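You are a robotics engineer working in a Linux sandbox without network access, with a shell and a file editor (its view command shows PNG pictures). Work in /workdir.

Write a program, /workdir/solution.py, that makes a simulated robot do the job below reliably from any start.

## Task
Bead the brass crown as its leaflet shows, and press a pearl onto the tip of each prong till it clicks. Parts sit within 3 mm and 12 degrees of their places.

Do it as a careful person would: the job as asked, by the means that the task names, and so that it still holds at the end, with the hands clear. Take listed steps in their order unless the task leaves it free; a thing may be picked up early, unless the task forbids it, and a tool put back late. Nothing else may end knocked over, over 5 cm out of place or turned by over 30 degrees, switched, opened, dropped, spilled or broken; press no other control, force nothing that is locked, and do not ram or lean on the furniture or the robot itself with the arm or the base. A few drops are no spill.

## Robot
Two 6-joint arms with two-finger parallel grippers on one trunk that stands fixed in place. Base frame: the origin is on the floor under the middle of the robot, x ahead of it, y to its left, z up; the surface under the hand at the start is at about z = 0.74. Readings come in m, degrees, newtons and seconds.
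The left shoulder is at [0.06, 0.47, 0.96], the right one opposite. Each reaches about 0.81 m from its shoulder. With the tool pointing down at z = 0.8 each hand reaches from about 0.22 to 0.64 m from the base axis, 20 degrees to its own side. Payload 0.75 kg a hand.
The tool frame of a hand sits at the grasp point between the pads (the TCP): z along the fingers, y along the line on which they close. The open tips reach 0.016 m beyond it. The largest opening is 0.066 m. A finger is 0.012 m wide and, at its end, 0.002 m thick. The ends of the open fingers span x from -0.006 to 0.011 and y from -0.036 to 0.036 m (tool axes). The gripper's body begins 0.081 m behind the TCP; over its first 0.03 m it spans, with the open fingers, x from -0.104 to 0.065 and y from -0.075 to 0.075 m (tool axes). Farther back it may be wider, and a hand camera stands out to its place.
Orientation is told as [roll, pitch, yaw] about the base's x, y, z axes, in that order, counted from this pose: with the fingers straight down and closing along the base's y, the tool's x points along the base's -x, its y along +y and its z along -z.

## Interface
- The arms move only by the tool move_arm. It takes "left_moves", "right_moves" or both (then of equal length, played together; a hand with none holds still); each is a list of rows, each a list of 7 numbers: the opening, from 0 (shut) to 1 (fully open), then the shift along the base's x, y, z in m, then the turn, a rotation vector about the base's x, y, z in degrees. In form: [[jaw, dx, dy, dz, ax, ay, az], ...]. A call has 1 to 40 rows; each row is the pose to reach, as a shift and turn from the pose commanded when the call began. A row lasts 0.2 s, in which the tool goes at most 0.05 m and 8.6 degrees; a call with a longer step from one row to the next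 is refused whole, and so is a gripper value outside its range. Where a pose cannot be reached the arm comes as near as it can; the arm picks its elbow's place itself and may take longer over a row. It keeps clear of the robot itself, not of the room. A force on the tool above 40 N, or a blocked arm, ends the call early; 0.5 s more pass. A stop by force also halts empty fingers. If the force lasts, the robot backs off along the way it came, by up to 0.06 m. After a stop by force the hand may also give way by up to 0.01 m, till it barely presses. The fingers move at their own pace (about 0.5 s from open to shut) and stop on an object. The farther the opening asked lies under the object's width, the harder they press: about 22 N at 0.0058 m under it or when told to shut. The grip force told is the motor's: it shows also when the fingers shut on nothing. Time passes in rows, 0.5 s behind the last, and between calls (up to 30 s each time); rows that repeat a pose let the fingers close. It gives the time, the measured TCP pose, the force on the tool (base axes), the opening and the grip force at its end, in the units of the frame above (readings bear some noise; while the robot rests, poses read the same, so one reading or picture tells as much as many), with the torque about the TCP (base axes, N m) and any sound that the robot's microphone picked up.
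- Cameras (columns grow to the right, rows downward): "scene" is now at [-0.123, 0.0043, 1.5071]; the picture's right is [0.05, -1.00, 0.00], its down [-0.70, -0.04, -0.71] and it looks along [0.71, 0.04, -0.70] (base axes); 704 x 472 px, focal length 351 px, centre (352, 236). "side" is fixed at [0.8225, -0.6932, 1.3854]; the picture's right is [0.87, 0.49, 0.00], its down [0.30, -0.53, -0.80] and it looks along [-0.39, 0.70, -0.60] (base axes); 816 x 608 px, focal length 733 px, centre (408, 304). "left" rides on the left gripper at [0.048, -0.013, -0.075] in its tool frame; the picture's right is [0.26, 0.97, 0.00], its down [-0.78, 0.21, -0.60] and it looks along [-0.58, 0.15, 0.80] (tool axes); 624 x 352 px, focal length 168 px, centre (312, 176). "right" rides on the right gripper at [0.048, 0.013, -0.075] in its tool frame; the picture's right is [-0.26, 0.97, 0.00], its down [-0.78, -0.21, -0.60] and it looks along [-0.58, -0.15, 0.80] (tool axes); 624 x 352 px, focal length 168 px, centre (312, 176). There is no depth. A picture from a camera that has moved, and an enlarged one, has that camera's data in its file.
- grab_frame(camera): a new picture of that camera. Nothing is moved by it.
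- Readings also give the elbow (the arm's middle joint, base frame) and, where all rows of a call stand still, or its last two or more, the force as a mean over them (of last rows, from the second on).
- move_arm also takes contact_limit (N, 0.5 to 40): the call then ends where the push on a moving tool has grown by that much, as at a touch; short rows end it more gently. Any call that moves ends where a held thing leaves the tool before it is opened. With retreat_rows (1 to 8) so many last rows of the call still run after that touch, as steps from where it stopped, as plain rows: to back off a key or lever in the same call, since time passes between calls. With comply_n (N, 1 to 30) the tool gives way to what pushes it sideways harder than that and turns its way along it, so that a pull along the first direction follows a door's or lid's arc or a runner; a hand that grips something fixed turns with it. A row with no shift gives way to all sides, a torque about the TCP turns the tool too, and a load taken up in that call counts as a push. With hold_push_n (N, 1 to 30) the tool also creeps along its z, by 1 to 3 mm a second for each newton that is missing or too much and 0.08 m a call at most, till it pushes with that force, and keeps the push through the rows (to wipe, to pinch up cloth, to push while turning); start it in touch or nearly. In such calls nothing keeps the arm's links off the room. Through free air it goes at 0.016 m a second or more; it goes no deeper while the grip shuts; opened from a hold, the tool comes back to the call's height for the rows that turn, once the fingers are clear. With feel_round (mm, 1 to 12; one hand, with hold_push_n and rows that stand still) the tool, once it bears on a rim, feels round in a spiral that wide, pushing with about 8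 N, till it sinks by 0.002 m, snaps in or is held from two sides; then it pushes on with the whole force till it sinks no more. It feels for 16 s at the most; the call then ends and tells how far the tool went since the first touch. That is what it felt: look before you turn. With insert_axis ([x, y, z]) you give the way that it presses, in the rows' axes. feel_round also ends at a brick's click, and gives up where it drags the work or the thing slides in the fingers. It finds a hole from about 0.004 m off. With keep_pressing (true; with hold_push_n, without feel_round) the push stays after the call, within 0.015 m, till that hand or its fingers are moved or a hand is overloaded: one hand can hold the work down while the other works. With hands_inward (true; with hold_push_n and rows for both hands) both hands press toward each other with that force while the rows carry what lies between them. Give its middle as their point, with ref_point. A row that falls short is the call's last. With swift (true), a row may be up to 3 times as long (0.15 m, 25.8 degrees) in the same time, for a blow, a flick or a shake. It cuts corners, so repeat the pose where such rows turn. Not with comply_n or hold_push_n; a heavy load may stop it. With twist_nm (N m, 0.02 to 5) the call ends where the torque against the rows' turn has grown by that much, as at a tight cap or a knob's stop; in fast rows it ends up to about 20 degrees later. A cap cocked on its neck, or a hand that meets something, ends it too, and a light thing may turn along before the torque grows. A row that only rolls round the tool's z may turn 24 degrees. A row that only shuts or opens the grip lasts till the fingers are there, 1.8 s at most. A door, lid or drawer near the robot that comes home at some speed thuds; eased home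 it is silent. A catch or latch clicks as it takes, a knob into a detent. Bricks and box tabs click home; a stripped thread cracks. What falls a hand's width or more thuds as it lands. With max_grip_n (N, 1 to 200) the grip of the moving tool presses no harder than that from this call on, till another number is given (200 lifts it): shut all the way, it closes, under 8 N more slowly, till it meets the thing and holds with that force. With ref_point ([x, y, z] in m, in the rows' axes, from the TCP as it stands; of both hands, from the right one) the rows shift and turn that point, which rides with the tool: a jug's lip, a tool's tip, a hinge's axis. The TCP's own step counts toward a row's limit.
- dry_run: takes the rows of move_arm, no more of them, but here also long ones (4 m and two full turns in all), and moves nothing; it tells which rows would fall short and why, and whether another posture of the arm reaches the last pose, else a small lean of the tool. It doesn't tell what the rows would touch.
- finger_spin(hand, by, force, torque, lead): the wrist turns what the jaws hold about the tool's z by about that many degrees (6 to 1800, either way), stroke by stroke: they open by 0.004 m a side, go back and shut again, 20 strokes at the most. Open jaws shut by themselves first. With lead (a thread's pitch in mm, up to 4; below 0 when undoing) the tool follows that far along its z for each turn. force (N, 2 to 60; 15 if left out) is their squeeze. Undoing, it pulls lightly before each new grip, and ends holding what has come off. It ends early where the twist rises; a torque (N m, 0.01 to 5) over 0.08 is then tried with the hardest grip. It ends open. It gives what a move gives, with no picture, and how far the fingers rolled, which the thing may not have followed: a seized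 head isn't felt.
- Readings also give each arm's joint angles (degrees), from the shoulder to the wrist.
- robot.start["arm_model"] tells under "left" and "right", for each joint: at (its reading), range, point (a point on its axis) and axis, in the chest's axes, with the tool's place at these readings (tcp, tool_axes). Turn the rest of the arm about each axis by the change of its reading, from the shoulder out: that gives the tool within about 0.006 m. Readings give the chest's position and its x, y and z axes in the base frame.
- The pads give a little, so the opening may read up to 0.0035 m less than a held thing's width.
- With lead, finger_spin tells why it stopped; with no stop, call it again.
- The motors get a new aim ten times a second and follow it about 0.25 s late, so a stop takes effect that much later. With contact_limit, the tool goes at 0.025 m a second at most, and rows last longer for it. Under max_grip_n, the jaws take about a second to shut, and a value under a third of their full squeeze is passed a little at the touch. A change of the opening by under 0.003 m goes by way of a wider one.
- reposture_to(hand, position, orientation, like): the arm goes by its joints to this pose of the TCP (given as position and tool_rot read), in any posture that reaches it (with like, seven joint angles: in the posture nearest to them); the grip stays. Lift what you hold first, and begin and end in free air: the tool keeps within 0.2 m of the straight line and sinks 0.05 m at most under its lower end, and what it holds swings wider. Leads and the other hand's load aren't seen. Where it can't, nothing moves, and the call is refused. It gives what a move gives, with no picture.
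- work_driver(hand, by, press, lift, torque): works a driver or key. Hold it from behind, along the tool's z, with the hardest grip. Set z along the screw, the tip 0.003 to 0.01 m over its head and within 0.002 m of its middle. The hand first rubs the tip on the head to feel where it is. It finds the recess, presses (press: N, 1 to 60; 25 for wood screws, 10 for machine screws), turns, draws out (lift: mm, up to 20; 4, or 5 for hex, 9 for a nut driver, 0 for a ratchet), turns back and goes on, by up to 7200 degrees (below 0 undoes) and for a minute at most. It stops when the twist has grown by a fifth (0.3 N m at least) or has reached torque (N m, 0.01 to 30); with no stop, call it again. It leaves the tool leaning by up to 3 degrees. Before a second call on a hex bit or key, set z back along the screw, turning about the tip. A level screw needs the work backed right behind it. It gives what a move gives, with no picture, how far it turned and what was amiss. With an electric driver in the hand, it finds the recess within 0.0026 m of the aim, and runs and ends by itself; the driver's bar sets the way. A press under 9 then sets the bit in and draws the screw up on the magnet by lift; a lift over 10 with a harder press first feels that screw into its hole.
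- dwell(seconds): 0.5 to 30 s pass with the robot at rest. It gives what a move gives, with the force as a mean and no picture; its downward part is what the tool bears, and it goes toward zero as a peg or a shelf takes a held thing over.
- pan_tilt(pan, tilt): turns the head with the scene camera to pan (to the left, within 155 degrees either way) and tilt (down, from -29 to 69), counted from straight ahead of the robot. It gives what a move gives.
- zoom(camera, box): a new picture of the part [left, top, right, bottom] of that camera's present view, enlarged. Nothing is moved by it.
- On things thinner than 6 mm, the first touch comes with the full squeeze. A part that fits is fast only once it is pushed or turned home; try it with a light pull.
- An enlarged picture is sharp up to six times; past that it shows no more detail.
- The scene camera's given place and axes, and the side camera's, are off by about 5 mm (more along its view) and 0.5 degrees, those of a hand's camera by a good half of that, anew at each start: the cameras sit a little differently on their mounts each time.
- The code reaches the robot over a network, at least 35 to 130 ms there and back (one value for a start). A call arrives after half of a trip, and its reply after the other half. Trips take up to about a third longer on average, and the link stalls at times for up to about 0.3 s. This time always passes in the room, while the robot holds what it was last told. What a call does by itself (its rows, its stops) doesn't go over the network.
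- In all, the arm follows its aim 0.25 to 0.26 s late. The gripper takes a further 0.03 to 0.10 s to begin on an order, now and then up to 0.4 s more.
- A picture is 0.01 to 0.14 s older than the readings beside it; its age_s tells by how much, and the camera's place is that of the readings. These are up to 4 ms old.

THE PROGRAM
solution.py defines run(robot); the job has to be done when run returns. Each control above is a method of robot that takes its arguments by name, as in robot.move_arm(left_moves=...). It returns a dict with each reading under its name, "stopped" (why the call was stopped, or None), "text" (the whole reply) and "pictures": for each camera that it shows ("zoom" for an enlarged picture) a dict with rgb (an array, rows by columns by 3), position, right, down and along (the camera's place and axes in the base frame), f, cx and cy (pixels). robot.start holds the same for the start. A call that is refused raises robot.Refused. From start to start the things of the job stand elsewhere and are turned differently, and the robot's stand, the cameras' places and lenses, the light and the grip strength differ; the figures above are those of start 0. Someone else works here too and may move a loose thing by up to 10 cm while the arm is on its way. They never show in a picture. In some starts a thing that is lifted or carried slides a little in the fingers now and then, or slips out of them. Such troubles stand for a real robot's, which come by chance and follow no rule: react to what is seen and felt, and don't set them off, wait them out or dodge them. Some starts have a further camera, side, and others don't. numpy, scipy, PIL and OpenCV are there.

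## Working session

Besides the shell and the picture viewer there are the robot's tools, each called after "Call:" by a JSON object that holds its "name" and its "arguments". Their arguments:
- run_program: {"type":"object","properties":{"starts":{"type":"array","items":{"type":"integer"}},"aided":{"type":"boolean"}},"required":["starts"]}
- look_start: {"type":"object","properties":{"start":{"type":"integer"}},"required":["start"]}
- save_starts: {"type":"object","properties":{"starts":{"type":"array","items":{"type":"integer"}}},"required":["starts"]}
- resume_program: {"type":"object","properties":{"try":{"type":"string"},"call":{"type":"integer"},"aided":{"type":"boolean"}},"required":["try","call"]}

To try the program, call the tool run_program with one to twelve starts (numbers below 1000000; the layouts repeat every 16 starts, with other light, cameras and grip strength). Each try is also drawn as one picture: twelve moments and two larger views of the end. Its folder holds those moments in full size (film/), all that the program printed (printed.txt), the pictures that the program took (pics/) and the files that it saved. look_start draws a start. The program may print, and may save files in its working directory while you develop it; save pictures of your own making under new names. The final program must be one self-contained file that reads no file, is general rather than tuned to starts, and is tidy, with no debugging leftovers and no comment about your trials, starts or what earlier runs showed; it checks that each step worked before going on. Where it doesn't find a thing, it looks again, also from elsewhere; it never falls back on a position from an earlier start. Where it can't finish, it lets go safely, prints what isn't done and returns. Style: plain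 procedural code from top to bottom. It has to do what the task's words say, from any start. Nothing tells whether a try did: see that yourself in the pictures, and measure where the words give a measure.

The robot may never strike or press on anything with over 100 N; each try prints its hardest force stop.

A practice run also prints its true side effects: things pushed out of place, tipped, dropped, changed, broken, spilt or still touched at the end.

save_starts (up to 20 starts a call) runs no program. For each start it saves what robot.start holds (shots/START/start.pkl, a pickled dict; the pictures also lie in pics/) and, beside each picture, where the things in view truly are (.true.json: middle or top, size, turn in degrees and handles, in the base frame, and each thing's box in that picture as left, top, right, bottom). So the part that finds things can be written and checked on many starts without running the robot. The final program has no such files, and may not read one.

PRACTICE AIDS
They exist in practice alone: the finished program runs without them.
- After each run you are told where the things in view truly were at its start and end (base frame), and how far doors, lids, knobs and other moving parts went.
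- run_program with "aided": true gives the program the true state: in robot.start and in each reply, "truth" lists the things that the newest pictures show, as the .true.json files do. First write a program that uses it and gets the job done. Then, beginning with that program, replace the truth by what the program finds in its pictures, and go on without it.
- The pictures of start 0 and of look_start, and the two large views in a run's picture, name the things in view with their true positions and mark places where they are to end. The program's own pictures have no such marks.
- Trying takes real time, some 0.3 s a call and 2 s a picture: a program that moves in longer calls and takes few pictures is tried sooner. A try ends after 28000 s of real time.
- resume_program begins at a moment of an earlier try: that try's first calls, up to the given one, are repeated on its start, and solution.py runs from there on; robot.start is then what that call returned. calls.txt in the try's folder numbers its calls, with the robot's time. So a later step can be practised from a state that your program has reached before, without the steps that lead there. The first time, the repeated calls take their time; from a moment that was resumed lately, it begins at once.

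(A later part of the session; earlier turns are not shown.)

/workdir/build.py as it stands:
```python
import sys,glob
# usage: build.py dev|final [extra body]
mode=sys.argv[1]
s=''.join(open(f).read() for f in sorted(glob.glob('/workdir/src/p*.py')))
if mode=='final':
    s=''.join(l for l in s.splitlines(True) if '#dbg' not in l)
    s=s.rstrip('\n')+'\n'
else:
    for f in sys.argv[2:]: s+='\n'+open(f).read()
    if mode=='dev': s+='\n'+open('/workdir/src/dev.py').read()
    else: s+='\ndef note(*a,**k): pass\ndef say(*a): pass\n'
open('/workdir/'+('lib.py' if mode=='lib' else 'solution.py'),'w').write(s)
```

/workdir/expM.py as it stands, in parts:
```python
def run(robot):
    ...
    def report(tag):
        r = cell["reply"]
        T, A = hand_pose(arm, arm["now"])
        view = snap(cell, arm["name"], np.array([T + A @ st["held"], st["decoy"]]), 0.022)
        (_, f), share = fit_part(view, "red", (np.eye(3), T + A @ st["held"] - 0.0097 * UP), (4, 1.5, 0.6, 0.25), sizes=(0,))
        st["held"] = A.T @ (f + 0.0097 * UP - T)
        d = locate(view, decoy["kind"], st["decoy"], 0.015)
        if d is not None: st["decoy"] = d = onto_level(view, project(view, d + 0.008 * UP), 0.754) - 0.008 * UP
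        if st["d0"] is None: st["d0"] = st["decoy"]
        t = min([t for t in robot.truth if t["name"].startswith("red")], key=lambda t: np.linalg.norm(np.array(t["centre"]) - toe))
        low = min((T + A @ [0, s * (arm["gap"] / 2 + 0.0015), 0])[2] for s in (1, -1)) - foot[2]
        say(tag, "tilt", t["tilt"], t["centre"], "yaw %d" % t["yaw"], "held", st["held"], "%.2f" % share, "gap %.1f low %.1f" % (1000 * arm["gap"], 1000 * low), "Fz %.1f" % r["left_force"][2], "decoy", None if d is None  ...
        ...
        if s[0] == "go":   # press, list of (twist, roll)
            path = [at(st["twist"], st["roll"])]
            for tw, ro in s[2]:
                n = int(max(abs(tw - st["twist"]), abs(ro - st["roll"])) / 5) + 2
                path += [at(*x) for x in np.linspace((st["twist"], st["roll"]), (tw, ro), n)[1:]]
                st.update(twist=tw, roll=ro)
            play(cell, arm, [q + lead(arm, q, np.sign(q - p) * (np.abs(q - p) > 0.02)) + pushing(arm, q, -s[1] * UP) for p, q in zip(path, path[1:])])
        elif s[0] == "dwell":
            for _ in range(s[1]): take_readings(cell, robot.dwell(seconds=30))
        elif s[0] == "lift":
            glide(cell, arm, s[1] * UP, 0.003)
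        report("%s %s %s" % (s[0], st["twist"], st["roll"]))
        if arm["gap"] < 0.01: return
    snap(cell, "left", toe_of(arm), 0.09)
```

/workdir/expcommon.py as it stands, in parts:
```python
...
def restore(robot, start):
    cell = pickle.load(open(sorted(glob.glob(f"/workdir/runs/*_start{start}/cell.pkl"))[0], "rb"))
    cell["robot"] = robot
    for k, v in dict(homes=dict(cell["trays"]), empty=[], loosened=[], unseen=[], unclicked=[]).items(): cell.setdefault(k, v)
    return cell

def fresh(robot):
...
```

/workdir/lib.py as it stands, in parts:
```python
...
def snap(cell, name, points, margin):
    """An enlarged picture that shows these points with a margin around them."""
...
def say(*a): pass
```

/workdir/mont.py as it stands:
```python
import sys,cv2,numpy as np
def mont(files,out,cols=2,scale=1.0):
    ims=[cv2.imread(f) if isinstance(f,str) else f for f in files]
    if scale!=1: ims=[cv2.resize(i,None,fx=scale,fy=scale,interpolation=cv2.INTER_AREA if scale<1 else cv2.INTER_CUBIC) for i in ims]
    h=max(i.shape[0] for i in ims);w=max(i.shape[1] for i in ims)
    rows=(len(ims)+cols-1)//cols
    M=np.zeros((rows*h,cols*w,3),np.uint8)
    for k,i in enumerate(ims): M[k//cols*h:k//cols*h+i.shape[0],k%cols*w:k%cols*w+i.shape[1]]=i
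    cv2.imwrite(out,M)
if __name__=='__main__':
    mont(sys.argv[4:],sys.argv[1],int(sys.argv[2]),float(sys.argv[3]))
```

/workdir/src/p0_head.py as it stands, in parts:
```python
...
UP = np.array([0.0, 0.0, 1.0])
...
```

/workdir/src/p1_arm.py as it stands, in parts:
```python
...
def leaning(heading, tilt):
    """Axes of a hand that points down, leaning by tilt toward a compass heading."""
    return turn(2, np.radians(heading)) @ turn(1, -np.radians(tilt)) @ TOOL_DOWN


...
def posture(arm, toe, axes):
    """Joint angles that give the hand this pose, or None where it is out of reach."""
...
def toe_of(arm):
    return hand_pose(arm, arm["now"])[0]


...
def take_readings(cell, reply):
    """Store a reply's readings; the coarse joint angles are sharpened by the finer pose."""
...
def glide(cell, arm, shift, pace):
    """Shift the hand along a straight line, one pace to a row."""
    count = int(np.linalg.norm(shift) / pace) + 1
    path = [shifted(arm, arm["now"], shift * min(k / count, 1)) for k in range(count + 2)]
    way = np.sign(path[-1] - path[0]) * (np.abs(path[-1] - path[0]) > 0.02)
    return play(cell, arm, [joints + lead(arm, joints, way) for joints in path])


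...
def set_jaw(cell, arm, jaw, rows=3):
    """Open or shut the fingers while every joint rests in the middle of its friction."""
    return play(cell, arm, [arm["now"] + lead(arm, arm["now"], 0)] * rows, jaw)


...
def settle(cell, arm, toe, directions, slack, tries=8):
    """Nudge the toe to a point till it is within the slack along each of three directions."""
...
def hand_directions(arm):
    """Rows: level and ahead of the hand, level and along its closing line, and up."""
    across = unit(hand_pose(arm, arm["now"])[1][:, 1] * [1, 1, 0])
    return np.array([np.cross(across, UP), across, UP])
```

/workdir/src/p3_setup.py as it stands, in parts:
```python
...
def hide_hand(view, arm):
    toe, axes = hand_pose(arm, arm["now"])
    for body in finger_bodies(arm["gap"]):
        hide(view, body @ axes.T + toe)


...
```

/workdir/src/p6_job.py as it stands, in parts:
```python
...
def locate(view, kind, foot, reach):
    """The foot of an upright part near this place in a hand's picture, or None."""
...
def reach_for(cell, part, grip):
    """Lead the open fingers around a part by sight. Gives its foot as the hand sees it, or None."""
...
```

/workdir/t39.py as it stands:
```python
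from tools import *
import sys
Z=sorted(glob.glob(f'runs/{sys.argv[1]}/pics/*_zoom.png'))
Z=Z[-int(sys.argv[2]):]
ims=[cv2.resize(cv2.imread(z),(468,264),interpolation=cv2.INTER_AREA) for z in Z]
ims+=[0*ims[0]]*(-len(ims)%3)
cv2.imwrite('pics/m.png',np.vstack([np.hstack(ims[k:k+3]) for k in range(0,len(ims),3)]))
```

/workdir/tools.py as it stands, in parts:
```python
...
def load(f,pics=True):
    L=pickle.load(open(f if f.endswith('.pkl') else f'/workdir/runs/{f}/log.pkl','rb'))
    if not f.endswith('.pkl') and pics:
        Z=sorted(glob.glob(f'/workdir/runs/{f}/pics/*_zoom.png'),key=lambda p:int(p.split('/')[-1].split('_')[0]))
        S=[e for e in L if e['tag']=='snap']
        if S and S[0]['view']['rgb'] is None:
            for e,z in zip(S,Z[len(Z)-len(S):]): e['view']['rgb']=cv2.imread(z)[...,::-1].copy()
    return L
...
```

Call:
{"name": "run_program", "arguments": {"starts": [37,53,69,42,58,74,16,32], "aided": true}}

```text
start 37: the program ran to its end; ended at 184 s after 84 calls; force stops 0; side effects: none; picture: runs/043_start37/film.png
truly, at the start (base frame, m): blue crown bead middle [0.432, 0.099, 0.747], turned 105.0 degrees; green crown bead middle [0.449, -0.008, 0.747], turned 128.0 degrees; red crown bead middle [0.339, 0.136, 0.749], turned -117.0 degrees; green crown bead middle [0.547, 0.389, 0.747], turned 155.0 degrees; red crown bead middle [0.526, 0.256, 0.756], turned 54.0 degrees; yellow crown bead middle [0.446, -0.067, 0.745], turned -53.0 degrees; red crown bead middle [0.599, 0.338, 0.749], turned 74.0 degrees; green crown bead middle [0.439, 0.146, 0.747], turned -96.0 degrees; blue crown bead middle [0.477, 0.357, 0.747], turned -35.0 degrees; pearl middle [0.451, -0.427, 0.747], turned -97.0 degrees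; pearl middle [0.525, -0.439, 0.747], turned 62.0 degrees; pearl middle [0.565, -0.431, 0.747], turned 44.0 degrees; pearl middle [0.408, -0.133, 0.747], turned 129.0 degrees; pearl middle [0.349, -0.256, 0.747], turned 147.0 degrees; pearl middle [0.44, -0.186, 0.747], turned -72.0 degrees; pearl middle [0.659, -0.171, 0.747], turned -122.0 degrees
truly, at the end (base frame, m): blue crown bead middle [0.432, 0.099, 0.747], turned 105.0 degrees; green crown bead middle [0.449, -0.008, 0.747], turned 128.0 degrees; red crown bead middle [0.339, 0.136, 0.749], turned -117.0 degrees; green crown bead middle [0.547, 0.389, 0.747], turned 155.0 degrees; red crown bead middle [0.533, 0.253, 0.755], turned 69.0 degrees; yellow crown bead middle [0.446, -0.067, 0.745], turned -53.0 degrees; red crown bead middle [0.599, 0.338, 0.749], turned 74.0 degrees; green crown bead middle [0.439, 0.146, 0.747], turned -96.0 degrees; blue crown bead middle [0.477, 0.357, 0.747], turned -35.0 degrees; pearl middle [0.451, -0.427, 0.747], turned -97.0 degrees; pearl middle [0.525, -0.439, 0.747], turned 62.0 degrees; pearl middle [0.565, -0.431, 0.747], turned 44.0 degrees; pearl middle [0.408, -0.133, 0.747], turned 129.0 degrees; pearl middle [0.349, -0.256, 0.747], turned 147.0 degrees; pearl middle [0.44, -0.186, 0.747], turned -72.0 degrees; pearl middle [0.659, -0.171, 0.747], turned -122.0 degrees
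2 0 [([0.449, -0.008, 0.747], 0), ([0.339, 0.136, 0.749], 0), ([0.547, 0.389, 0.747], 0), ([0.533, 0.253, 0.755], 0), ([0.599, 0.338, 0.749], 0), ([0.439, 0.146, 0.747], 0)]
wall 494 cpu 52

start 53: the program ran to its end; ended at 110 s after 51 calls; force stops 0; side effects: none; picture: runs/043_start53/film.png
truly, at the start (base frame, m): blue crown bead middle [0.432, 0.099, 0.747], turned 105.0 degrees; green crown bead middle [0.449, -0.008, 0.747], turned 128.0 degrees; red crown bead middle [0.339, 0.136, 0.749], turned -117.0 degrees; green crown bead middle [0.547, 0.389, 0.747], turned 155.0 degrees; red crown bead middle [0.526, 0.256, 0.756], turned 54.0 degrees; yellow crown bead middle [0.446, -0.067, 0.745], turned -53.0 degrees; red crown bead middle [0.599, 0.338, 0.749], turned 74.0 degrees; green crown bead middle [0.439, 0.146, 0.747], turned -96.0 degrees; blue crown bead middle [0.477, 0.357, 0.747], turned -35.0 degrees; pearl middle [0.451, -0.427, 0.747], turned -97.0 degrees; pearl middle [0.525, -0.439, 0.747], turned 62.0 degrees; pearl middle [0.565, -0.431, 0.747], turned 44.0 degrees; pearl middle [0.408, -0.133, 0.747], turned 129.0 degrees; pearl middle [0.349, -0.256, 0.747], turned 147.0 degrees; pearl middle [0.44, -0.186, 0.747], turned -72.0 degrees; pearl middle [0.659, -0.171, 0.747], turned -122.0 degrees
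truly, at the end (base frame, m): blue crown bead middle [0.432, 0.099, 0.747], turned 105.0 degrees; green crown bead middle [0.449, -0.008, 0.747], turned 128.0 degrees; red crown bead middle [0.339, 0.136, 0.749], turned -117.0 degrees; green crown bead middle [0.547, 0.389, 0.747], turned 155.0 degrees; red crown bead middle [0.536, 0.254, 0.755], turned 91.0 degrees; yellow crown bead middle [0.446, -0.067, 0.745], turned -53.0 degrees; red crown bead middle [0.597, 0.342, 0.749], turned 69.0 degrees; green crown bead middle [0.439, 0.146, 0.747], turned -96.0 degrees; blue crown bead middle [0.477, 0.357, 0.747], turned -35.0 degrees; pearl middle [0.451, -0.427, 0.747], turned -97.0 degrees; pearl middle [0.525, -0.439, 0.747], turned 62.0 degrees; pearl middle [0.565, -0.431, 0.747], turned 44.0 degrees; pearl middle [0.408, -0.133, 0.747], turned 129.0 degrees; pearl middle [0.349, -0.256, 0.747], turned 147.0 degrees; pearl middle [0.44, -0.186, 0.747], turned -72.0 degrees; pearl middle [0.659, -0.171, 0.747], turned -122.0 degrees
1 0 [([0.449, -0.008, 0.747], 0), ([0.339, 0.136, 0.749], 0), ([0.547, 0.389, 0.747], 0), ([0.536, 0.254, 0.755], 0), ([0.597, 0.342, 0.749], 0), ([0.439, 0.146, 0.747], 0)]
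wall 307 cpu 36

start 69: the program ran to its end; ended at 389 s after 180 calls; force stops 0; side effects: none; picture: runs/043_start69/film.png
truly, at the start (base frame, m): blue crown bead middle [0.432, 0.099, 0.747], turned 105.0 degrees; green crown bead middle [0.449, -0.008, 0.747], turned 128.0 degrees; red crown bead middle [0.339, 0.136, 0.749], turned -117.0 degrees; green crown bead middle [0.546, 0.389, 0.747], turned 155.0 degrees; red crown bead middle [0.526, 0.256, 0.756], turned 54.0 degrees; yellow crown bead middle [0.446, -0.067, 0.745], turned -52.0 degrees; red crown bead middle [0.598, 0.338, 0.749], turned 74.0 degrees; green crown bead middle [0.439, 0.146, 0.747], turned -96.0 degrees; blue crown bead middle [0.477, 0.357, 0.747], turned -35.0 degrees; pearl middle [0.451, -0.427, 0.747], turned -97.0 degrees; pearl middle [0.525, -0.439, 0.747], turned 62.0 degrees; pearl middle [0.566, -0.431, 0.747], turned 44.0 degrees; pearl middle [0.408, -0.133, 0.747], turned 129.0 degrees; pearl middle [0.349, -0.256, 0.747], turned 147.0 degrees; pearl middle [0.44, -0.186, 0.747], turned -72.0 degrees; pearl middle [0.659, -0.17, 0.747], turned -122.0 degrees
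truly, at the end (base frame, m): blue crown bead middle [0.432, 0.099, 0.747], turned 105.0 degrees; green crown bead middle [0.449, -0.008, 0.747], turned 128.0 degrees; red crown bead middle [0.339, 0.136, 0.749], turned -117.0 degrees; green crown bead middle [0.546, 0.389, 0.747], turned 155.0 degrees; red crown bead middle [0.535, 0.248, 0.755], turned 45.0 degrees; yellow crown bead middle [0.446, -0.067, 0.745], turned -52.0 degrees; red crown bead middle [0.598, 0.338, 0.749], turned 74.0 degrees; green crown bead middle [0.439, 0.146, 0.747], turned -96.0 degrees; blue crown bead middle [0.477, 0.357, 0.747], turned -35.0 degrees; pearl middle [0.451, -0.427, 0.747], turned -97.0 degrees; pearl middle [0.525, -0.439, 0.747], turned 62.0 degrees; pearl middle [0.566, -0.431, 0.747], turned 44.0 degrees; pearl middle [0.408, -0.133, 0.747], turned 129.0 degrees; pearl middle [0.349, -0.256, 0.747], turned 147.0 degrees; pearl middle [0.44, -0.186, 0.747], turned -72.0 degrees; pearl middle [0.659, -0.17, 0.747], turned -122.0 degrees
5 0 [([0.449, -0.008, 0.747], 0), ([0.339, 0.136, 0.749], 0), ([0.546, 0.389, 0.747], 0), ([0.535, 0.248, 0.755], 0), ([0.598, 0.338, 0.749], 0), ([0.439, 0.146, 0.747], 0)]
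wall 992 cpu 84

start 42: the program ran to its end; ended at 260 s after 126 calls; force stops 0; side effects: none; picture: runs/043_start42/film.png
truly, at the start (base frame, m): blue crown bead middle [0.701, 0.291, 0.747], turned 83.0 degrees; green crown bead middle [0.53, 0.299, 0.753], turned 48.0 degrees; red crown bead middle [0.415, 0.012, 0.749], turned -14.0 degrees; green crown bead middle [0.43, 0.387, 0.747], turned 77.0 degrees; red crown bead middle [0.619, 0.272, 0.756], turned -94.0 degrees; yellow crown bead middle [0.568, 0.446, 0.745], turned 104.0 degrees; red crown bead middle [0.635, 0.449, 0.749], turned -78.0 degrees; green crown bead middle [0.41, 0.051, 0.747], turned 117.0 degrees; blue crown bead middle [0.433, 0.263, 0.747], turned -119.0 degrees; pearl middle [0.572, -0.076, 0.747], turned -66.0 degrees; pearl middle [0.352, -0.129, 0.747], turned 24.0 degrees; pearl middle [0.503, -0.376, 0.747], turned -73.0 degrees; pearl middle [0.583, -0.346, 0.747], turned -137.0 degrees; pearl middle [0.614, -0.211, 0.753], turned -114.0 degrees; pearl middle [0.452, -0.285, 0.747], turned -67.0 degrees; pearl middle [0.525, -0.259, 0.753], turned 11.0 degrees
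truly, at the end (base frame, m): blue crown bead middle [0.701, 0.291, 0.747], turned 83.0 degrees; green crown bead middle [0.53, 0.346, 0.753], turned 29.0 degrees; red crown bead middle [0.415, 0.012, 0.749], turned -14.0 degrees; green crown bead middle [0.43, 0.387, 0.747], turned 77.0 degrees; red crown bead middle [0.587, 0.291, 0.756], turned -115.0 degrees; yellow crown bead middle [0.568, 0.448, 0.745], turned 106.0 degrees; red crown bead middle [0.635, 0.449, 0.749], turned -78.0 degrees; green crown bead middle [0.41, 0.051, 0.747], turned 117.0 degrees; blue crown bead middle [0.422, 0.271, 0.747], turned -82.0 degrees; pearl middle [0.572, -0.076, 0.747], turned -66.0 degrees; pearl middle [0.352, -0.129, 0.747], turned 24.0 degrees; pearl middle [0.503, -0.376, 0.747], turned -73.0 degrees; pearl middle [0.583, -0.346, 0.747], turned -137.0 degrees; pearl middle [0.614, -0.211, 0.753], turned -114.0 degrees; pearl middle [0.452, -0.285, 0.747], turned -67.0 degrees; pearl middle [0.525, -0.259, 0.753], turned 11.0 degrees
3 1 [([0.53, 0.346, 0.753], 0), ([0.415, 0.012, 0.749], 0), ([0.43, 0.387, 0.747], 0), ([0.587, 0.291, 0.756], 1), ([0.635, 0.449, 0.749], 0), ([0.41, 0.051, 0.747], 0)]
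wall 673 cpu 61

start 58: the program ran to its end; ended at 154 s after 69 calls; force stops 0; side effects: none; picture: runs/043_start58/film.png
truly, at the start (base frame, m): blue crown bead middle [0.701, 0.291, 0.747], turned 83.0 degrees; green crown bead middle [0.53, 0.299, 0.753], turned 48.0 degrees; red crown bead middle [0.415, 0.012, 0.749], turned -14.0 degrees; green crown bead middle [0.43, 0.387, 0.747], turned 77.0 degrees; red crown bead middle [0.619, 0.272, 0.756], turned -94.0 degrees; yellow crown bead middle [0.568, 0.446, 0.745], turned 104.0 degrees; red crown bead middle [0.635, 0.449, 0.749], turned -78.0 degrees; green crown bead middle [0.41, 0.051, 0.747], turned 117.0 degrees; blue crown bead middle [0.433, 0.263, 0.747], turned -119.0 degrees; pearl middle [0.572, -0.076, 0.747], turned -66.0 degrees; pearl middle [0.352, -0.129, 0.747], turned 24.0 degrees; pearl middle [0.503, -0.376, 0.747], turned -73.0 degrees; pearl middle [0.583, -0.346, 0.747], turned -137.0 degrees; pearl middle [0.614, -0.211, 0.753], turned -114.0 degrees; pearl middle [0.452, -0.285, 0.747], turned -67.0 degrees; pearl middle [0.525, -0.259, 0.753], turned 11.0 degrees
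truly, at the end (base frame, m): blue crown bead middle [0.701, 0.291, 0.747], turned 83.0 degrees; green crown bead middle [0.57, 0.346, 0.753], turned 15.0 degrees; red crown bead middle [0.415, 0.012, 0.749], turned -14.0 degrees; green crown bead middle [0.43, 0.387, 0.747], turned 77.0 degrees; red crown bead middle [0.609, 0.275, 0.756], turned -123.0 degrees; yellow crown bead middle [0.57, 0.47, 0.745], turned 147.0 degrees; red crown bead middle [0.635, 0.449, 0.749], turned -78.0 degrees; green crown bead middle [0.41, 0.051, 0.747], turned 117.0 degrees; blue crown bead middle [0.433, 0.263, 0.747], turned -119.0 degrees; pearl middle [0.572, -0.076, 0.747], turned -66.0 degrees; pearl middle [0.352, -0.129, 0.747], turned 24.0 degrees; pearl middle [0.503, -0.376, 0.747], turned -73.0 degrees; pearl middle [0.583, -0.346, 0.747], turned -137.0 degrees; pearl middle [0.614, -0.211, 0.753], turned -114.0 degrees; pearl middle [0.452, -0.285, 0.747], turned -67.0 degrees; pearl middle [0.525, -0.259, 0.753], turned 11.0 degrees
2 1 [([0.57, 0.346, 0.753], 0), ([0.415, 0.012, 0.749], 0), ([0.43, 0.387, 0.747], 0), ([0.609, 0.275, 0.756], 2), ([0.635, 0.449, 0.749], 0), ([0.41, 0.051, 0.747], 0)]
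wall 480 cpu 45

start 74: the program ran to its end; ended at 108 s after 49 calls; force stops 0; side effects: none; picture: runs/043_start74/film.png
truly, at the start (base frame, m): blue crown bead middle [0.701, 0.291, 0.747], turned 83.0 degrees; green crown bead middle [0.53, 0.299, 0.753], turned 48.0 degrees; red crown bead middle [0.415, 0.012, 0.749], turned -14.0 degrees; green crown bead middle [0.43, 0.387, 0.747], turned 77.0 degrees; red crown bead middle [0.619, 0.272, 0.756], turned -94.0 degrees; yellow crown bead middle [0.568, 0.446, 0.745], turned 104.0 degrees; red crown bead middle [0.635, 0.449, 0.749], turned -78.0 degrees; green crown bead middle [0.41, 0.051, 0.747], turned 117.0 degrees; blue crown bead middle [0.433, 0.263, 0.747], turned -119.0 degrees; pearl middle [0.572, -0.076, 0.747], turned -66.0 degrees; pearl middle [0.352, -0.129, 0.747], turned 24.0 degrees; pearl middle [0.503, -0.376, 0.747], turned -73.0 degrees; pearl middle [0.583, -0.346, 0.747], turned -137.0 degrees; pearl middle [0.614, -0.211, 0.753], turned -114.0 degrees; pearl middle [0.452, -0.285, 0.747], turned -67.0 degrees; pearl middle [0.525, -0.259, 0.753], turned 11.0 degrees
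truly, at the end (base frame, m): blue crown bead middle [0.701, 0.291, 0.747], turned 83.0 degrees; green crown bead middle [0.508, 0.325, 0.753], turned 47.0 degrees; red crown bead middle [0.415, 0.012, 0.749], turned -14.0 degrees; green crown bead middle [0.43, 0.387, 0.747], turned 77.0 degrees; red crown bead middle [0.608, 0.299, 0.755], turned -80.0 degrees; yellow crown bead middle [0.568, 0.446, 0.745], turned 104.0 degrees; red crown bead middle [0.635, 0.449, 0.749], turned -78.0 degrees; green crown bead middle [0.41, 0.051, 0.747], turned 117.0 degrees; blue crown bead middle [0.433, 0.263, 0.747], turned -119.0 degrees; pearl middle [0.572, -0.076, 0.747], turned -66.0 degrees; pearl middle [0.352, -0.129, 0.747], turned 24.0 degrees; pearl middle [0.503, -0.376, 0.747], turned -73.0 degrees; pearl middle [0.583, -0.346, 0.747], turned -137.0 degrees; pearl middle [0.614, -0.211, 0.753], turned -114.0 degrees; pearl middle [0.452, -0.285, 0.747], turned -67.0 degrees; pearl middle [0.525, -0.259, 0.753], turned 11.0 degrees
1 0 [([0.508, 0.325, 0.753], 0), ([0.415, 0.012, 0.749], 0), ([0.43, 0.387, 0.747], 0), ([0.608, 0.299, 0.755], 0), ([0.635, 0.449, 0.749], 0), ([0.41, 0.051, 0.747], 0)]
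wall 310 cpu 35

start 16: the program ran to its end; ended at 153 s after 64 calls; force stops 0; side effects: none; picture: runs/043_start16/film.png
truly, at the start (base frame, m): blue crown bead middle [0.414, 0.231, 0.747], turned -51.0 degrees; green crown bead middle [0.465, 0.237, 0.747], turned 153.0 degrees; red crown bead middle [0.388, 0.153, 0.749], turned 123.0 degrees; green crown bead middle [0.602, 0.353, 0.747], turned 108.0 degrees; red crown bead middle [0.435, -0.115, 0.749], turned -16.0 degrees; yellow crown bead middle [0.458, 0.307, 0.745], turned -120.0 degrees; red crown bead middle [0.577, 0.165, 0.755], turned 46.0 degrees; green crown bead middle [0.661, 0.337, 0.747], turned 171.0 degrees; blue crown bead middle [0.457, 0.076, 0.747], turned 129.0 degrees; pearl middle [0.61, -0.303, 0.753], turned -147.0 degrees; pearl middle [0.528, -0.3, 0.753], turned 169.0 degrees; pearl middle [0.426, -0.294, 0.747], turned 79.0 degrees; pearl middle [0.654, -0.236, 0.753], turned -150.0 degrees; pearl middle [0.438, -0.249, 0.747], turned -5.0 degrees; pearl middle [0.427, -0.159, 0.747], turned 171.0 degrees; pearl middle [0.416, -0.381, 0.747], turned 136.0 degrees
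truly, at the end (base frame, m): blue crown bead middle [0.414, 0.231, 0.747], turned -51.0 degrees; green crown bead middle [0.434, 0.239, 0.747], turned -97.0 degrees; red crown bead middle [0.388, 0.153, 0.749], turned 123.0 degrees; green crown bead middle [0.602, 0.353, 0.747], turned 108.0 degrees; red crown bead middle [0.435, -0.115, 0.749], turned -16.0 degrees; yellow crown bead middle [0.458, 0.307, 0.745], turned -120.0 degrees; red crown bead middle [0.556, 0.203, 0.756], turned 78.0 degrees; green crown bead middle [0.661, 0.337, 0.747], turned 171.0 degrees; blue crown bead middle [0.457, 0.076, 0.747], turned 129.0 degrees; pearl middle [0.61, -0.303, 0.753], turned -147.0 degrees; pearl middle [0.528, -0.3, 0.753], turned 169.0 degrees; pearl middle [0.426, -0.294, 0.747], turned 79.0 degrees; pearl middle [0.654, -0.236, 0.753], turned -150.0 degrees; pearl middle [0.438, -0.249, 0.747], turned -5.0 degrees; pearl middle [0.427, -0.159, 0.747], turned 171.0 degrees; pearl middle [0.416, -0.381, 0.747], turned 136.0 degrees
2 1 [([0.434, 0.239, 0.747], 0), ([0.388, 0.153, 0.749], 0), ([0.602, 0.353, 0.747], 0), ([0.435, -0.115, 0.749], 0), ([0.556, 0.203, 0.756], 3), ([0.661, 0.337, 0.747], 0)]
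wall 439 cpu 48

start 32: the program ran to its end; ended at 131 s after 62 calls; force stops 0; side effects: none; picture: runs/043_start32/film.png
truly, at the start (base frame, m): blue crown bead middle [0.414, 0.231, 0.747], turned -51.0 degrees; green crown bead middle [0.465, 0.238, 0.747], turned 153.0 degrees; red crown bead middle [0.388, 0.153, 0.749], turned 123.0 degrees; green crown bead middle [0.602, 0.353, 0.747], turned 108.0 degrees; red crown bead middle [0.435, -0.115, 0.749], turned -16.0 degrees; yellow crown bead middle [0.457, 0.307, 0.745], turned -120.0 degrees; red crown bead middle [0.578, 0.165, 0.756], turned 47.0 degrees; green crown bead middle [0.661, 0.337, 0.747], turned 171.0 degrees; blue crown bead middle [0.457, 0.076, 0.747], turned 129.0 degrees; pearl middle [0.61, -0.302, 0.753], turned -147.0 degrees; pearl middle [0.528, -0.299, 0.753], turned 169.0 degrees; pearl middle [0.426, -0.294, 0.747], turned 79.0 degrees; pearl middle [0.654, -0.236, 0.753], turned -150.0 degrees; pearl middle [0.438, -0.249, 0.747], turned -5.0 degrees; pearl middle [0.427, -0.159, 0.747], turned 171.0 degrees; pearl middle [0.416, -0.381, 0.747], turned 136.0 degrees
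truly, at the end (base frame, m): blue crown bead middle [0.41, 0.231, 0.747], turned -64.0 degrees; green crown bead middle [0.427, 0.228, 0.747], turned 153.0 degrees; red crown bead middle [0.388, 0.153, 0.749], turned 123.0 degrees; green crown bead middle [0.602, 0.353, 0.747], turned 108.0 degrees; red crown bead middle [0.435, -0.115, 0.749], turned -16.0 degrees; yellow crown bead middle [0.457, 0.307, 0.745], turned -120.0 degrees; red crown bead middle [0.539, 0.176, 0.755], turned 69.0 degrees; green crown bead middle [0.661, 0.337, 0.747], turned 171.0 degrees; blue crown bead middle [0.457, 0.076, 0.747], turned 129.0 degrees; pearl middle [0.61, -0.302, 0.753], turned -147.0 degrees; pearl middle [0.528, -0.299, 0.753], turned 169.0 degrees; pearl middle [0.426, -0.294, 0.747], turned 79.0 degrees; pearl middle [0.654, -0.236, 0.753], turned -150.0 degrees; pearl middle [0.438, -0.249, 0.747], turned -5.0 degrees; pearl middle [0.427, -0.159, 0.747], turned 171.0 degrees; pearl middle [0.416, -0.381, 0.747], turned 136.0 degrees
2 1 [([0.427, 0.228, 0.747], 0), ([0.388, 0.153, 0.749], 0), ([0.602, 0.353, 0.747], 0), ([0.435, -0.115, 0.749], 0), ([0.539, 0.176, 0.755], 4), ([0.661, 0.337, 0.747], 0)]
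wall 387 cpu 49
```

```bash
cd /workdir; cat > t36.py <<'E'
from tools import *
import sys
for r in sys.argv[1:]:
    L=load(r,False);print('==',r,max([e['r'].get('left_grip_force',0) for e in L if e['tag']=='call']));p=None;line=''
    for e in L:
        if e['tag']=='plan':
            P=e['plan'];p=P['part']['foot'];line=' %s rock%d h%d t%d:'%(P['part']['kind'],P.get('rock',-1),P['take']['heading'],P['take']['tilt'])
        if e['tag']=='survey' and 'left' in e['trays']:
            if line: print(line)
            line='';a,m=e['trays']['left'];print('  tray',m[:2].round(3),'yaw %.1f'%np.degrees(np.arctan2(a[1,0],a[0,0])))
        if e['tag']=='call' and e['r'].get('truth'): T=e['r']['truth']
        if e['tag']=='say' and e['text'].split()[1] in('rocked','lifted','before','stopped:') and p is not None:
            t=min([t for t in T if t['name'].startswith(P['part']['kind'])],key=lambda t:np.linalg.norm(np.array(t['centre'])-p),default=None)
            if t: line+=' %s(%d,%d,%d t%d y%d)'%(e['text'].split()[1][0],*(1000*np.array(t['centre'])-[500,200,750]),t['tilt'],t['yaw'])
E
python3 t36.py 043_start37 043_start53 043_start69 043_start42 043_start58 043_start74 043_start16 043_start32
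```

```text
== 043_start37 33.7
  tray [0.579 0.193] yaw 4.1
 red rock1 h-22 t4: b(26,56,6 t1 y54) r(25,58,6 t1 y52) r(24,58,6 t0 y52) r(24,59,7 t1 y52) r(24,59,7 t1 y51) r(25,59,7 t1 y51) l(23,60,13 t2 y51)
  tray [0.587 0.195] yaw 1.7
 red rock1 h-36 t10: b(33,57,5 t0 y74) r(33,57,7 t0 y71) r(32,58,7 t1 y70) r(31,58,8 t1 y69) r(28,61,6 t3 y70) r(27,62,6 t3 y69) l(25,63,14 t4 y69)
  tray [0.587 0.199] yaw 1.0
== 043_start53 28.6
  tray [0.574 0.2  ] yaw 4.1
 red rock1 h-5 t4: b(26,56,6 t1 y54) r(26,57,6 t4 y63) r(25,57,6 t2 y63) r(25,56,6 t2 y63) r(25,56,6 t2 y63) r(24,56,6 t2 y62) l(24,57,12 t2 y73)
  tray [0.603 0.226] yaw 23.8
== 043_start69 33.6
  tray [0.576 0.2  ] yaw 4.5
 red rock1 h-27 t4: b(26,56,6 t0 y54) r(25,59,6 t1 y53) r(24,60,6 t1 y52) r(24,60,6 t1 y52) r(23,60,6 t1 y52) r(24,60,6 t1 y52) l(22,61,13 t2 y52)
  tray [0.583 0.204] yaw 2.1
 red rock1 h-12 t4: b(37,64,6 t0 y61) r(36,65,6 t2 y60) r(35,65,6 t2 y60) r(34,65,7 t2 y60) r(34,66,7 t3 y59) r(33,66,7 t3 y60) l(32,67,13 t3 y60)
  tray [0.571 0.189] yaw 1.3
 red rock1 h-12 t4: b(27,48,6 t3 y60) r(26,50,6 t3 y60) r(26,50,7 t2 y61) r(25,49,6 t3 y61) r(25,49,7 t3 y61) r(25,49,7 t3 y61) l(23,50,13 t3 y61)
  tray [0.581 0.194] yaw 1.3
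 red rock1 h-18 t4: b(36,52,6 t4 y60) r(36,54,6 t3 y56) r(34,54,6 t3 y57) r(33,54,6 t5 y56) r(33,54,6 t7 y56) r(33,54,6 t7 y56) l(31,55,12 t6 y56)
  tray [0.585 0.195] yaw -4.5
 red rock1 h-24 t10: b(45,54,5 t0 y38) r(43,55,7 t1 y45) r(43,55,7 t1 y45) r(40,57,5 t1 y46) r(39,58,6 t1 y45) r(39,58,6 t1 y45) l(37,59,13 t2 y45)
  tray [0.584 0.195] yaw -3.8
== 043_start42 33.9
  tray [0.561 0.287] yaw 0.4
 red rock1 h-42 t22: b(119,72,6 t4 y-93) r(115,74,6 t3 y-84) r(111,75,6 t4 y-83) r(109,77,6 t1 y-82) r(108,77,7 t2 y-81) r(105,78,7 t1 y-81) l(103,80,12 t2 y-83)
  tray [0.539 0.3  ] yaw 1.1
 red rock1 h-26 t4: b(96,87,7 t3 y-87) r(95,87,6 t3 y-86) r(94,88,6 t2 y-86) r(94,88,6 t1 y-86) r(93,87,6 t3 y-88) r(92,87,6 t5 y-90) l(90,87,11 t6 y-96)
  tray [0.542 0.299] yaw -12.0
 red rock1 h-45 t10: b(94,74,6 t3 y-98) b(94,74,6 t3 y-97) b(94,74,6 t3 y-97) b(94,74,6 t3 y-97) r(90,76,6 t3 y-99) r(89,78,6 t2 y-99) r(87,78,6 t5 y-101) r(85,79,6 t4 y-102) r(84,79,6 t5 y-102) l(82,80,12 t7 y-106)
  tray [0.545 0.327] yaw -30.2
== 043_start58 27.5
  tray [0.567 0.294] yaw 0.4
 red rock0 h4 t28: b(118,72,6 t2 y-87) l(116,72,12 t5 y-103)
  tray [0.578 0.318] yaw -17.8
 red rock1 h-48 t22: b(121,82,7 t3 y-103) r(118,86,6 t1 y-120) r(115,88,6 t1 y-120) r(113,89,6 t1 y-120) r(111,91,6 t1 y-121) r(109,93,6 t2 y-121) l(109,95,16 t5 y-123)
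  tray [0.579 0.323] yaw -37.5
== 043_start74 33.4
  tray [0.557 0.297] yaw 0.7
 red rock1 h-29 t16: b(119,72,6 t2 y-94) r(114,75,6 t1 y-96) r(112,76,6 t1 y-96) r(109,78,6 t1 y-96) r(107,80,6 t1 y-96) r(105,81,6 t2 y-96) l(103,83,12 t3 y-96)
  tray [0.542 0.324] yaw -2.1
== 043_start16 33.4
  tray [0.569 0.189] yaw -2.1
 red rock1 h-44 t16: b(77,-35,5 t1 y46) r(71,-27,6 t1 y63) s(61,-19,6 t4 y65) r(61,-19,6 t3 y63)
  tray [0.556 0.206] yaw 14.4
 red rock1 h-34 t10: b(69,-16,6 t1 y63) r(66,-13,6 t1 y73) r(64,-12,6 t1 y73) r(62,-9,6 t1 y73) r(60,-8,6 t2 y73) s(49,-2,6 t2 y73) r(50,-2,6 t1 y73)
  tray [0.54  0.223] yaw 24.4
== 043_start32 25.3
  tray [0.582 0.182] yaw -2.1
 red rock1 h-16 t16: b(78,-35,6 t1 y47) r(70,-31,6 t0 y55) s(56,-29,6 t10 y54) r(55,-29,6 t10 y55)
  tray [0.56  0.185] yaw 6.5
 red rock1 h-4 t16: b(64,-31,6 t1 y57) r(56,-30,6 t0 y68) s(40,-25,6 t1 y69) r(40,-25,6 t1 y69)
  tray [0.536 0.191] yaw 19.6
```

```bash
cd /workdir; cat > st.py <<'E'
START=37;HEADING=None;GX=0.007;GZ=0.007
SCRIPT=[("lift",0.012),("dwell",1),("dwell",1),("dwell",2),("lift",0.006),("dwell",2)]
E
python3 build.py dev expcommon.py st.py expM.py
```

```text
(no output)
```

Call:
{"name": "resume_program", "arguments": {"try": "037_start37", "call": 18, "aided": true}}

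```text
start 37: the program ran to its end; ended at 242 s after 25 calls; force stops 0; side effects: crown red is still touched; picture: runs/044_start37/film.png
truly, at the start (base frame, m): blue crown bead middle [0.432, 0.099, 0.747], turned 105.0 degrees; green crown bead middle [0.449, -0.008, 0.747], turned 128.0 degrees; red crown bead middle [0.339, 0.136, 0.749], turned -117.0 degrees; green crown bead middle [0.547, 0.389, 0.747], turned 155.0 degrees; red crown bead middle [0.526, 0.256, 0.756], turned 54.0 degrees; yellow crown bead middle [0.446, -0.067, 0.745], turned -53.0 degrees; red crown bead middle [0.599, 0.338, 0.749], turned 74.0 degrees; green crown bead middle [0.439, 0.146, 0.747], turned -96.0 degrees; blue crown bead middle [0.477, 0.357, 0.747], turned -35.0 degrees; pearl middle [0.451, -0.427, 0.747], turned -97.0 degrees; pearl middle [0.525, -0.439, 0.747], turned 62.0 degrees; pearl middle [0.565, -0.431, 0.747], turned 44.0 degrees; pearl middle [0.408, -0.133, 0.747], turned 129.0 degrees; pearl middle [0.349, -0.256, 0.747], turned 147.0 degrees; pearl middle [0.44, -0.186, 0.747], turned -72.0 degrees; pearl middle [0.659, -0.171, 0.747], turned -122.0 degrees
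truly, at the end (base frame, m): blue crown bead middle [0.432, 0.099, 0.747], turned 105.0 degrees; green crown bead middle [0.449, -0.008, 0.747], turned 128.0 degrees; red crown bead middle [0.339, 0.136, 0.749], turned -117.0 degrees; green crown bead middle [0.547, 0.389, 0.747], turned 155.0 degrees; red crown bead middle [0.532, 0.254, 0.786], turned 56.0 degrees; yellow crown bead middle [0.446, -0.067, 0.745], turned -53.0 degrees; red crown bead middle [0.599, 0.338, 0.749], turned 74.0 degrees; green crown bead middle [0.439, 0.146, 0.747], turned -96.0 degrees; blue crown bead middle [0.477, 0.357, 0.747], turned -35.0 degrees; pearl middle [0.451, -0.427, 0.747], turned -97.0 degrees; pearl middle [0.525, -0.439, 0.747], turned 62.0 degrees; pearl middle [0.565, -0.431, 0.747], turned 44.0 degrees; pearl middle [0.408, -0.133, 0.747], turned 129.0 degrees; pearl middle [0.349, -0.256, 0.747], turned 147.0 degrees; pearl middle [0.44, -0.186, 0.747], turned -72.0 degrees; pearl middle [0.659, -0.171, 0.747], turned -122.0 degrees
wall 440 cpu 3
```

```bash
cd /workdir; cut -c1-170 runs/044_start37/say.txt | grep -v "^left\|^right"; python3 t39.py 044_start37 6
```

```text
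   0 pin [1.5 4.5 -0.0] red [526.8 252.0 746.0] 4 -17.9857
   2 see red [2.5 -1.0 -35.7]
   4 see red [-1.0 0.2 1.4]
   8 before grip [0.1 0.8 -0.7]
  10 grip tilt 0 [0.526, 0.256, 0.756] yaw 55 held [-7.3 0.3 -6.5] 0.48 gap 17.3 low 2.9 Fz 0.6 decoy None
  12 lift 0 0 tilt 2 [0.524, 0.257, 0.762] yaw 55 held [-7.3 0.2 -6.5] 0.52 gap 17.3 low 8.5 Fz -8.8 decoy None
  14 dwell 0 0 tilt 5 [0.527, 0.256, 0.77] yaw 56 held [-7.4 0.2 -6.5] 0.41 gap 17.3 low 16.8 Fz -5.0 decoy None
  16 dwell 0 0 tilt 6 [0.528, 0.255, 0.773] yaw 56 held [-7.4 0.1 -6.6] 0.44 gap 17.3 low 19.7 Fz -2.9 decoy None
  19 dwell 0 0 tilt 6 [0.529, 0.255, 0.775] yaw 56 held [-7.4 0.2 -6.5] 0.44 gap 17.3 low 21.6 Fz -1.6 decoy None
  21 lift 0 0 tilt 7 [0.527, 0.256, 0.776] yaw 56 held [-7.4 0.1 -6.5] 0.46 gap 17.3 low 22.5 Fz -8.0 decoy None
  24 dwell 0 0 tilt 5 [0.532, 0.254, 0.786] yaw 56 held [-7.3 0.1 -6.4] 0.45 gap 17.3 low 32.9 Fz -2.6 decoy None
```

View /workdir/pics/m.png

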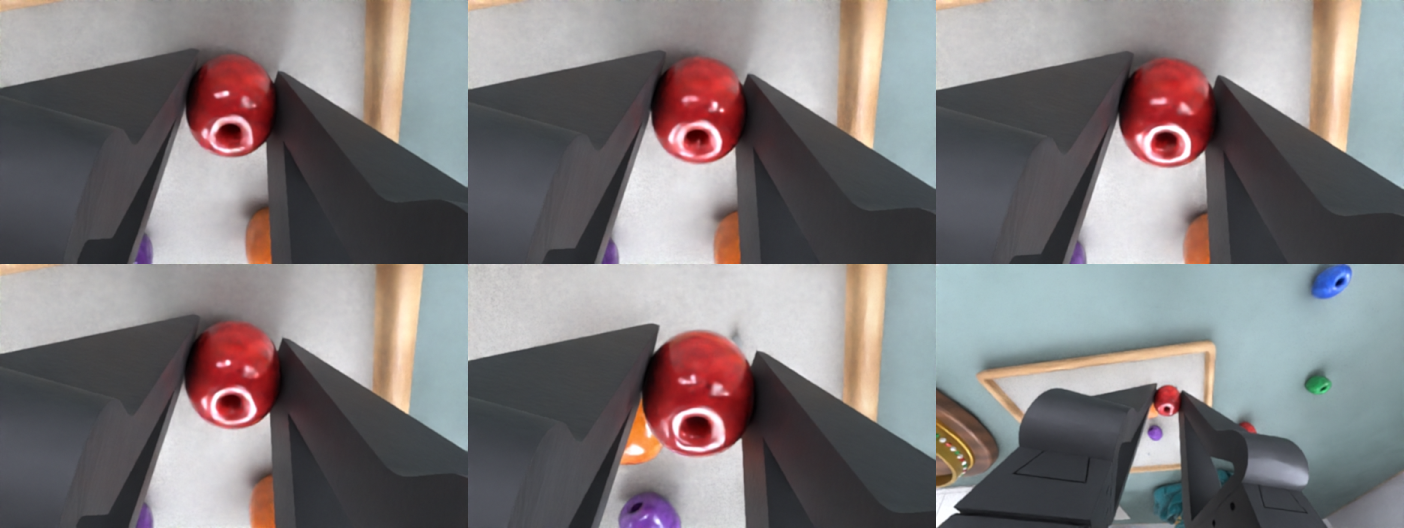

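```bash
cd /workdir; python3 - <<'E'
s=open('expM.py').read()
s=s.replace("for _ in range(s[1]): take_readings(cell, robot.dwell(seconds=30))","for _ in range(int(np.ceil(s[1] / 30))): take_readings(cell, robot.dwell(seconds=min(30, s[1])))")
s=s.replace('''np.array([T + A @ st["held"], st["decoy"]]), 0.022)''','''T + A @ st["held"], 0.05)''')
open('expM.py','w').write(s)
E
cat > st.py <<'E'
START=0;HEADING=12;GX=0.0075;GZ=0.007
SCRIPT=[("lift",0.008),("dwell",2),("dwell",5),("dwell",15),("dwell",30),("dwell",60),("dwell",60),("dwell",60)]
E
python3 build.py dev expcommon.py st.py expM.py
```

```text
(no output)
```

Call:
{"name": "resume_program", "arguments": {"try": "017_start0", "call": 18, "aided": true}}

```text
start 0: the program ran to its end; ended at 84 s after 20 calls; force stops 0; side effects: none; picture: runs/045_start0/film.png
truly, at the start (base frame, m): blue crown bead middle [0.414, 0.231, 0.747], turned -51.0 degrees; green crown bead middle [0.465, 0.237, 0.747], turned 153.0 degrees; red crown bead middle [0.388, 0.153, 0.749], turned 123.0 degrees; green crown bead middle [0.602, 0.353, 0.747], turned 108.0 degrees; red crown bead middle [0.435, -0.115, 0.749], turned -16.0 degrees; yellow crown bead middle [0.458, 0.307, 0.745], turned -120.0 degrees; red crown bead middle [0.579, 0.165, 0.756], turned 46.0 degrees; green crown bead middle [0.661, 0.337, 0.747], turned 171.0 degrees; blue crown bead middle [0.457, 0.076, 0.747], turned 129.0 degrees; pearl middle [0.61, -0.303, 0.753], turned -147.0 degrees; pearl middle [0.528, -0.3, 0.753], turned 169.0 degrees; pearl middle [0.426, -0.294, 0.747], turned 79.0 degrees; pearl middle [0.654, -0.236, 0.753], turned -150.0 degrees; pearl middle [0.438, -0.249, 0.747], turned -5.0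 degrees; pearl middle [0.427, -0.159, 0.747], turned 171.0 degrees; pearl middle [0.416, -0.381, 0.747], turned 136.0 degrees
truly, at the end (base frame, m): blue crown bead middle [0.414, 0.231, 0.747], turned -51.0 degrees; green crown bead middle [0.465, 0.237, 0.747], turned 153.0 degrees; red crown bead middle [0.388, 0.153, 0.749], turned 123.0 degrees; green crown bead middle [0.602, 0.353, 0.747], turned 108.0 degrees; red crown bead middle [0.435, -0.115, 0.749], turned -16.0 degrees; yellow crown bead middle [0.458, 0.307, 0.745], turned -120.0 degrees; red crown bead middle [0.585, 0.165, 0.755], turned 59.0 degrees; green crown bead middle [0.661, 0.337, 0.747], turned 171.0 degrees; blue crown bead middle [0.457, 0.076, 0.747], turned 129.0 degrees; pearl middle [0.61, -0.303, 0.753], turned -147.0 degrees; pearl middle [0.528, -0.3, 0.753], turned 169.0 degrees; pearl middle [0.426, -0.294, 0.747], turned 79.0 degrees; pearl middle [0.654, -0.236, 0.753], turned -150.0 degrees; pearl middle [0.438, -0.249, 0.747], turned -5.0 degrees; pearl middle [0.427, -0.159, 0.747], turned 171.0 degrees; pearl middle [0.416, -0.381, 0.747], turned 136.0 degrees
wall 114 cpu 3
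```

```bash
cd /workdir; cut -c1-170 runs/045_start0/say.txt | grep -v "^left\|^right"; python3 t39.py 045_start0 6
```

```text
   0 pin [-1.6 -4.5 -0.0] red [577.5 159.8 746.0] 10 -18.9438
   2 see red [6.2 1.1 -32.9]
   4 see red [0.6 0.3 -21.5]
   6 see red [-2.1 -0.9 -1.8]
  10 before grip [1.4 0.2 1.0]
  12 grip tilt 0 [0.581, 0.166, 0.755] yaw 53 held [-8.9 -0.1 -8.5] 0.52 gap 18.0 low 0.2 Fz -0.6 decoy [0.0 0.0]
  14 lift 0 0 tilt 1 [0.579, 0.166, 0.757] yaw 52 held [-7.8 -0.0 -7.8] 0.47 gap 17.8 low 2.9 Fz -9.0 decoy [-0.5 0.9]
  16 dwell 0 0 tilt 1 [0.58, 0.166, 0.756] yaw 53 held [-6.8 -0.0 -7.0] 0.36 gap 17.7 low 4.6 Fz -7.5 decoy [-0.6 0.4]
  18 dwell 0 0 tilt 1 [0.581, 0.166, 0.756] yaw 53 held [-4.5 -1.1 -5.2] 0.30 gap 17.7 low 8.4 Fz -4.8 decoy [0.0 -0.0]
  20 dwell 0 0 tilt 3 [0.585, 0.165, 0.755] yaw 59 held [-0.6 -3.0 -2.0] 0.21 gap 0.0 low 19.4 Fz -0.2 decoy [4.5 -1.5]
```

```bash
cd /workdir; cat > expQ.py <<'E'
def run(robot):
    cell = fresh(robot) if START is None else restore(robot, START)
    part = min((p for p in cell["parts"] if p["kind"] == "red"), key=lambda p: -p["foot"][2])
    arm = cell["arms"]["left"]
    def red():
        t = min([t for t in robot.truth if t["name"].startswith("red")], key=lambda t: np.linalg.norm(np.array(t["centre"]) - part["foot"]))
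        return "t%d %s y%d" % (t["tilt"], (1000 * np.array(t["centre"]) - [500, 100, 750]).round().astype(int), t["yaw"])
    for heading, repeats, force in SCRIPT:
        for tilt in range(4, 50, 2):
            offset = 0.0097 * UP + leaning(heading, tilt) @ np.array([GX, 0, GZ])
            if posture(arm, part["foot"] + offset + [0.012, -0.006, 0.03], leaning(heading, tilt)) is not None and posture(arm, part["foot"] + offset + [0.012, -0.006, 0], leaning(heading, tilt)) is not None: break
        grip = dict(arm=arm, heading=heading, tilt=tilt, foot=part["foot"], jaw=0.5, offset=offset, joints=posture(arm, part["foot"] + offset, leaning(heading, tilt)))
        foot = reach_for(cell, part, grip)
        if foot is None: return
        robot.move_arm(left_moves=[[0.5, 0, 0, 0, 0, 0, 0]], max_grip_n=force)
        for k in range(repeats):
            set_jaw(cell, arm, 0, rows=4 if force > 100 else 8)
            z = toe_of(arm)[2]; out = []
            glide(cell, arm, 0.007 * UP, 0.003)
            for wait in (0, 2, 3, 5, 10, 20, 30, 30, 30, 30):
                if wait: take_readings(cell, robot.dwell(seconds=wait))
                t = min([t for t in robot.truth if t["name"].startswith("red")], key=lambda t: np.linalg.norm(np.array(t["centre"]) - part["foot"]))
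                slip = 1000 * (toe_of(arm)[2] - z) - 1000 * (t["centre"][2] - 0.756)
                out.append("%.1f/%.0f" % (1000 * (toe_of(arm)[2] - z), slip))
                if slip > 4 or toe_of(arm)[2] - z > 0.02: break
            gap = arm["gap"]
            if wait and slip < 4: snap(cell, "left", toe_of(arm), 0.06); say("HELD", heading, tilt, *out, red()); return
            set_jaw(cell, arm, 0.45, rows=3)
            view = snap(cell, "left", foot + 0.0097 * UP, 0.025); hide_hand(view, arm)
            f = locate(view, "red", foot, 0.012)
            say(heading, tilt, force, "gap %.1f" % (1000 * gap), *out, red())
            if f is None: return
            part["foot"] = part["foot"] + (f - foot) * [1, 1, 0]; foot = f
            if k < repeats - 1: settle(cell, arm, foot + offset, hand_directions(arm), (0.001, 0.0007, 0.001), tries=4)
        glide(cell, arm, 0.025 * UP, 0.006)
E
cat > st.py <<'E'
START=0;GX=0.007;GZ=0.007
SCRIPT=[(-55,2,200),(-85,2,200),(17,2,200),(-19,2,7),(-19,6,200)]
E
python3 build.py dev expcommon.py st.py expQ.py
```

```text
(no output)
```

Call:
{"name": "resume_program", "arguments": {"try": "017_start0", "call": 18, "aided": true}}

```text
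start 0: the program ran to its end; ended at 234 s after 46 calls; force stops 0; side effects: none; picture: runs/046_start0/film.png
truly, at the start (base frame, m): blue crown bead middle [0.414, 0.231, 0.747], turned -51.0 degrees; green crown bead middle [0.465, 0.237, 0.747], turned 153.0 degrees; red crown bead middle [0.388, 0.153, 0.749], turned 123.0 degrees; green crown bead middle [0.602, 0.353, 0.747], turned 108.0 degrees; red crown bead middle [0.435, -0.115, 0.749], turned -16.0 degrees; yellow crown bead middle [0.458, 0.307, 0.745], turned -120.0 degrees; red crown bead middle [0.579, 0.165, 0.756], turned 46.0 degrees; green crown bead middle [0.661, 0.337, 0.747], turned 171.0 degrees; blue crown bead middle [0.457, 0.076, 0.747], turned 129.0 degrees; pearl middle [0.61, -0.303, 0.753], turned -147.0 degrees; pearl middle [0.528, -0.3, 0.753], turned 169.0 degrees; pearl middle [0.426, -0.294, 0.747], turned 79.0 degrees; pearl middle [0.654, -0.236, 0.753], turned -150.0 degrees; pearl middle [0.438, -0.249, 0.747], turned -5.0 degrees; pearl middle [0.427, -0.159, 0.747], turned 171.0 degrees; pearl middle [0.416, -0.381, 0.747], turned 136.0 degrees
truly, at the end (base frame, m): blue crown bead middle [0.414, 0.231, 0.747], turned -51.0 degrees; green crown bead middle [0.465, 0.237, 0.747], turned 153.0 degrees; red crown bead middle [0.388, 0.153, 0.749], turned 123.0 degrees; green crown bead middle [0.602, 0.353, 0.747], turned 108.0 degrees; red crown bead middle [0.435, -0.115, 0.749], turned -16.0 degrees; yellow crown bead middle [0.458, 0.307, 0.745], turned -120.0 degrees; red crown bead middle [0.591, 0.132, 0.756], turned 0.0 degrees; green crown bead middle [0.661, 0.337, 0.747], turned 171.0 degrees; blue crown bead middle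 [0.457, 0.076, 0.747], turned 129.0 degrees; pearl middle [0.61, -0.303, 0.753], turned -147.0 degrees; pearl middle [0.528, -0.3, 0.753], turned 169.0 degrees; pearl middle [0.426, -0.294, 0.747], turned 79.0 degrees; pearl middle [0.654, -0.236, 0.753], turned -150.0 degrees; pearl middle [0.438, -0.249, 0.747], turned -5.0 degrees; pearl middle [0.427, -0.159, 0.747], turned 171.0 degrees; pearl middle [0.416, -0.381, 0.747], turned 136.0 degrees
wall 446 cpu 3
```

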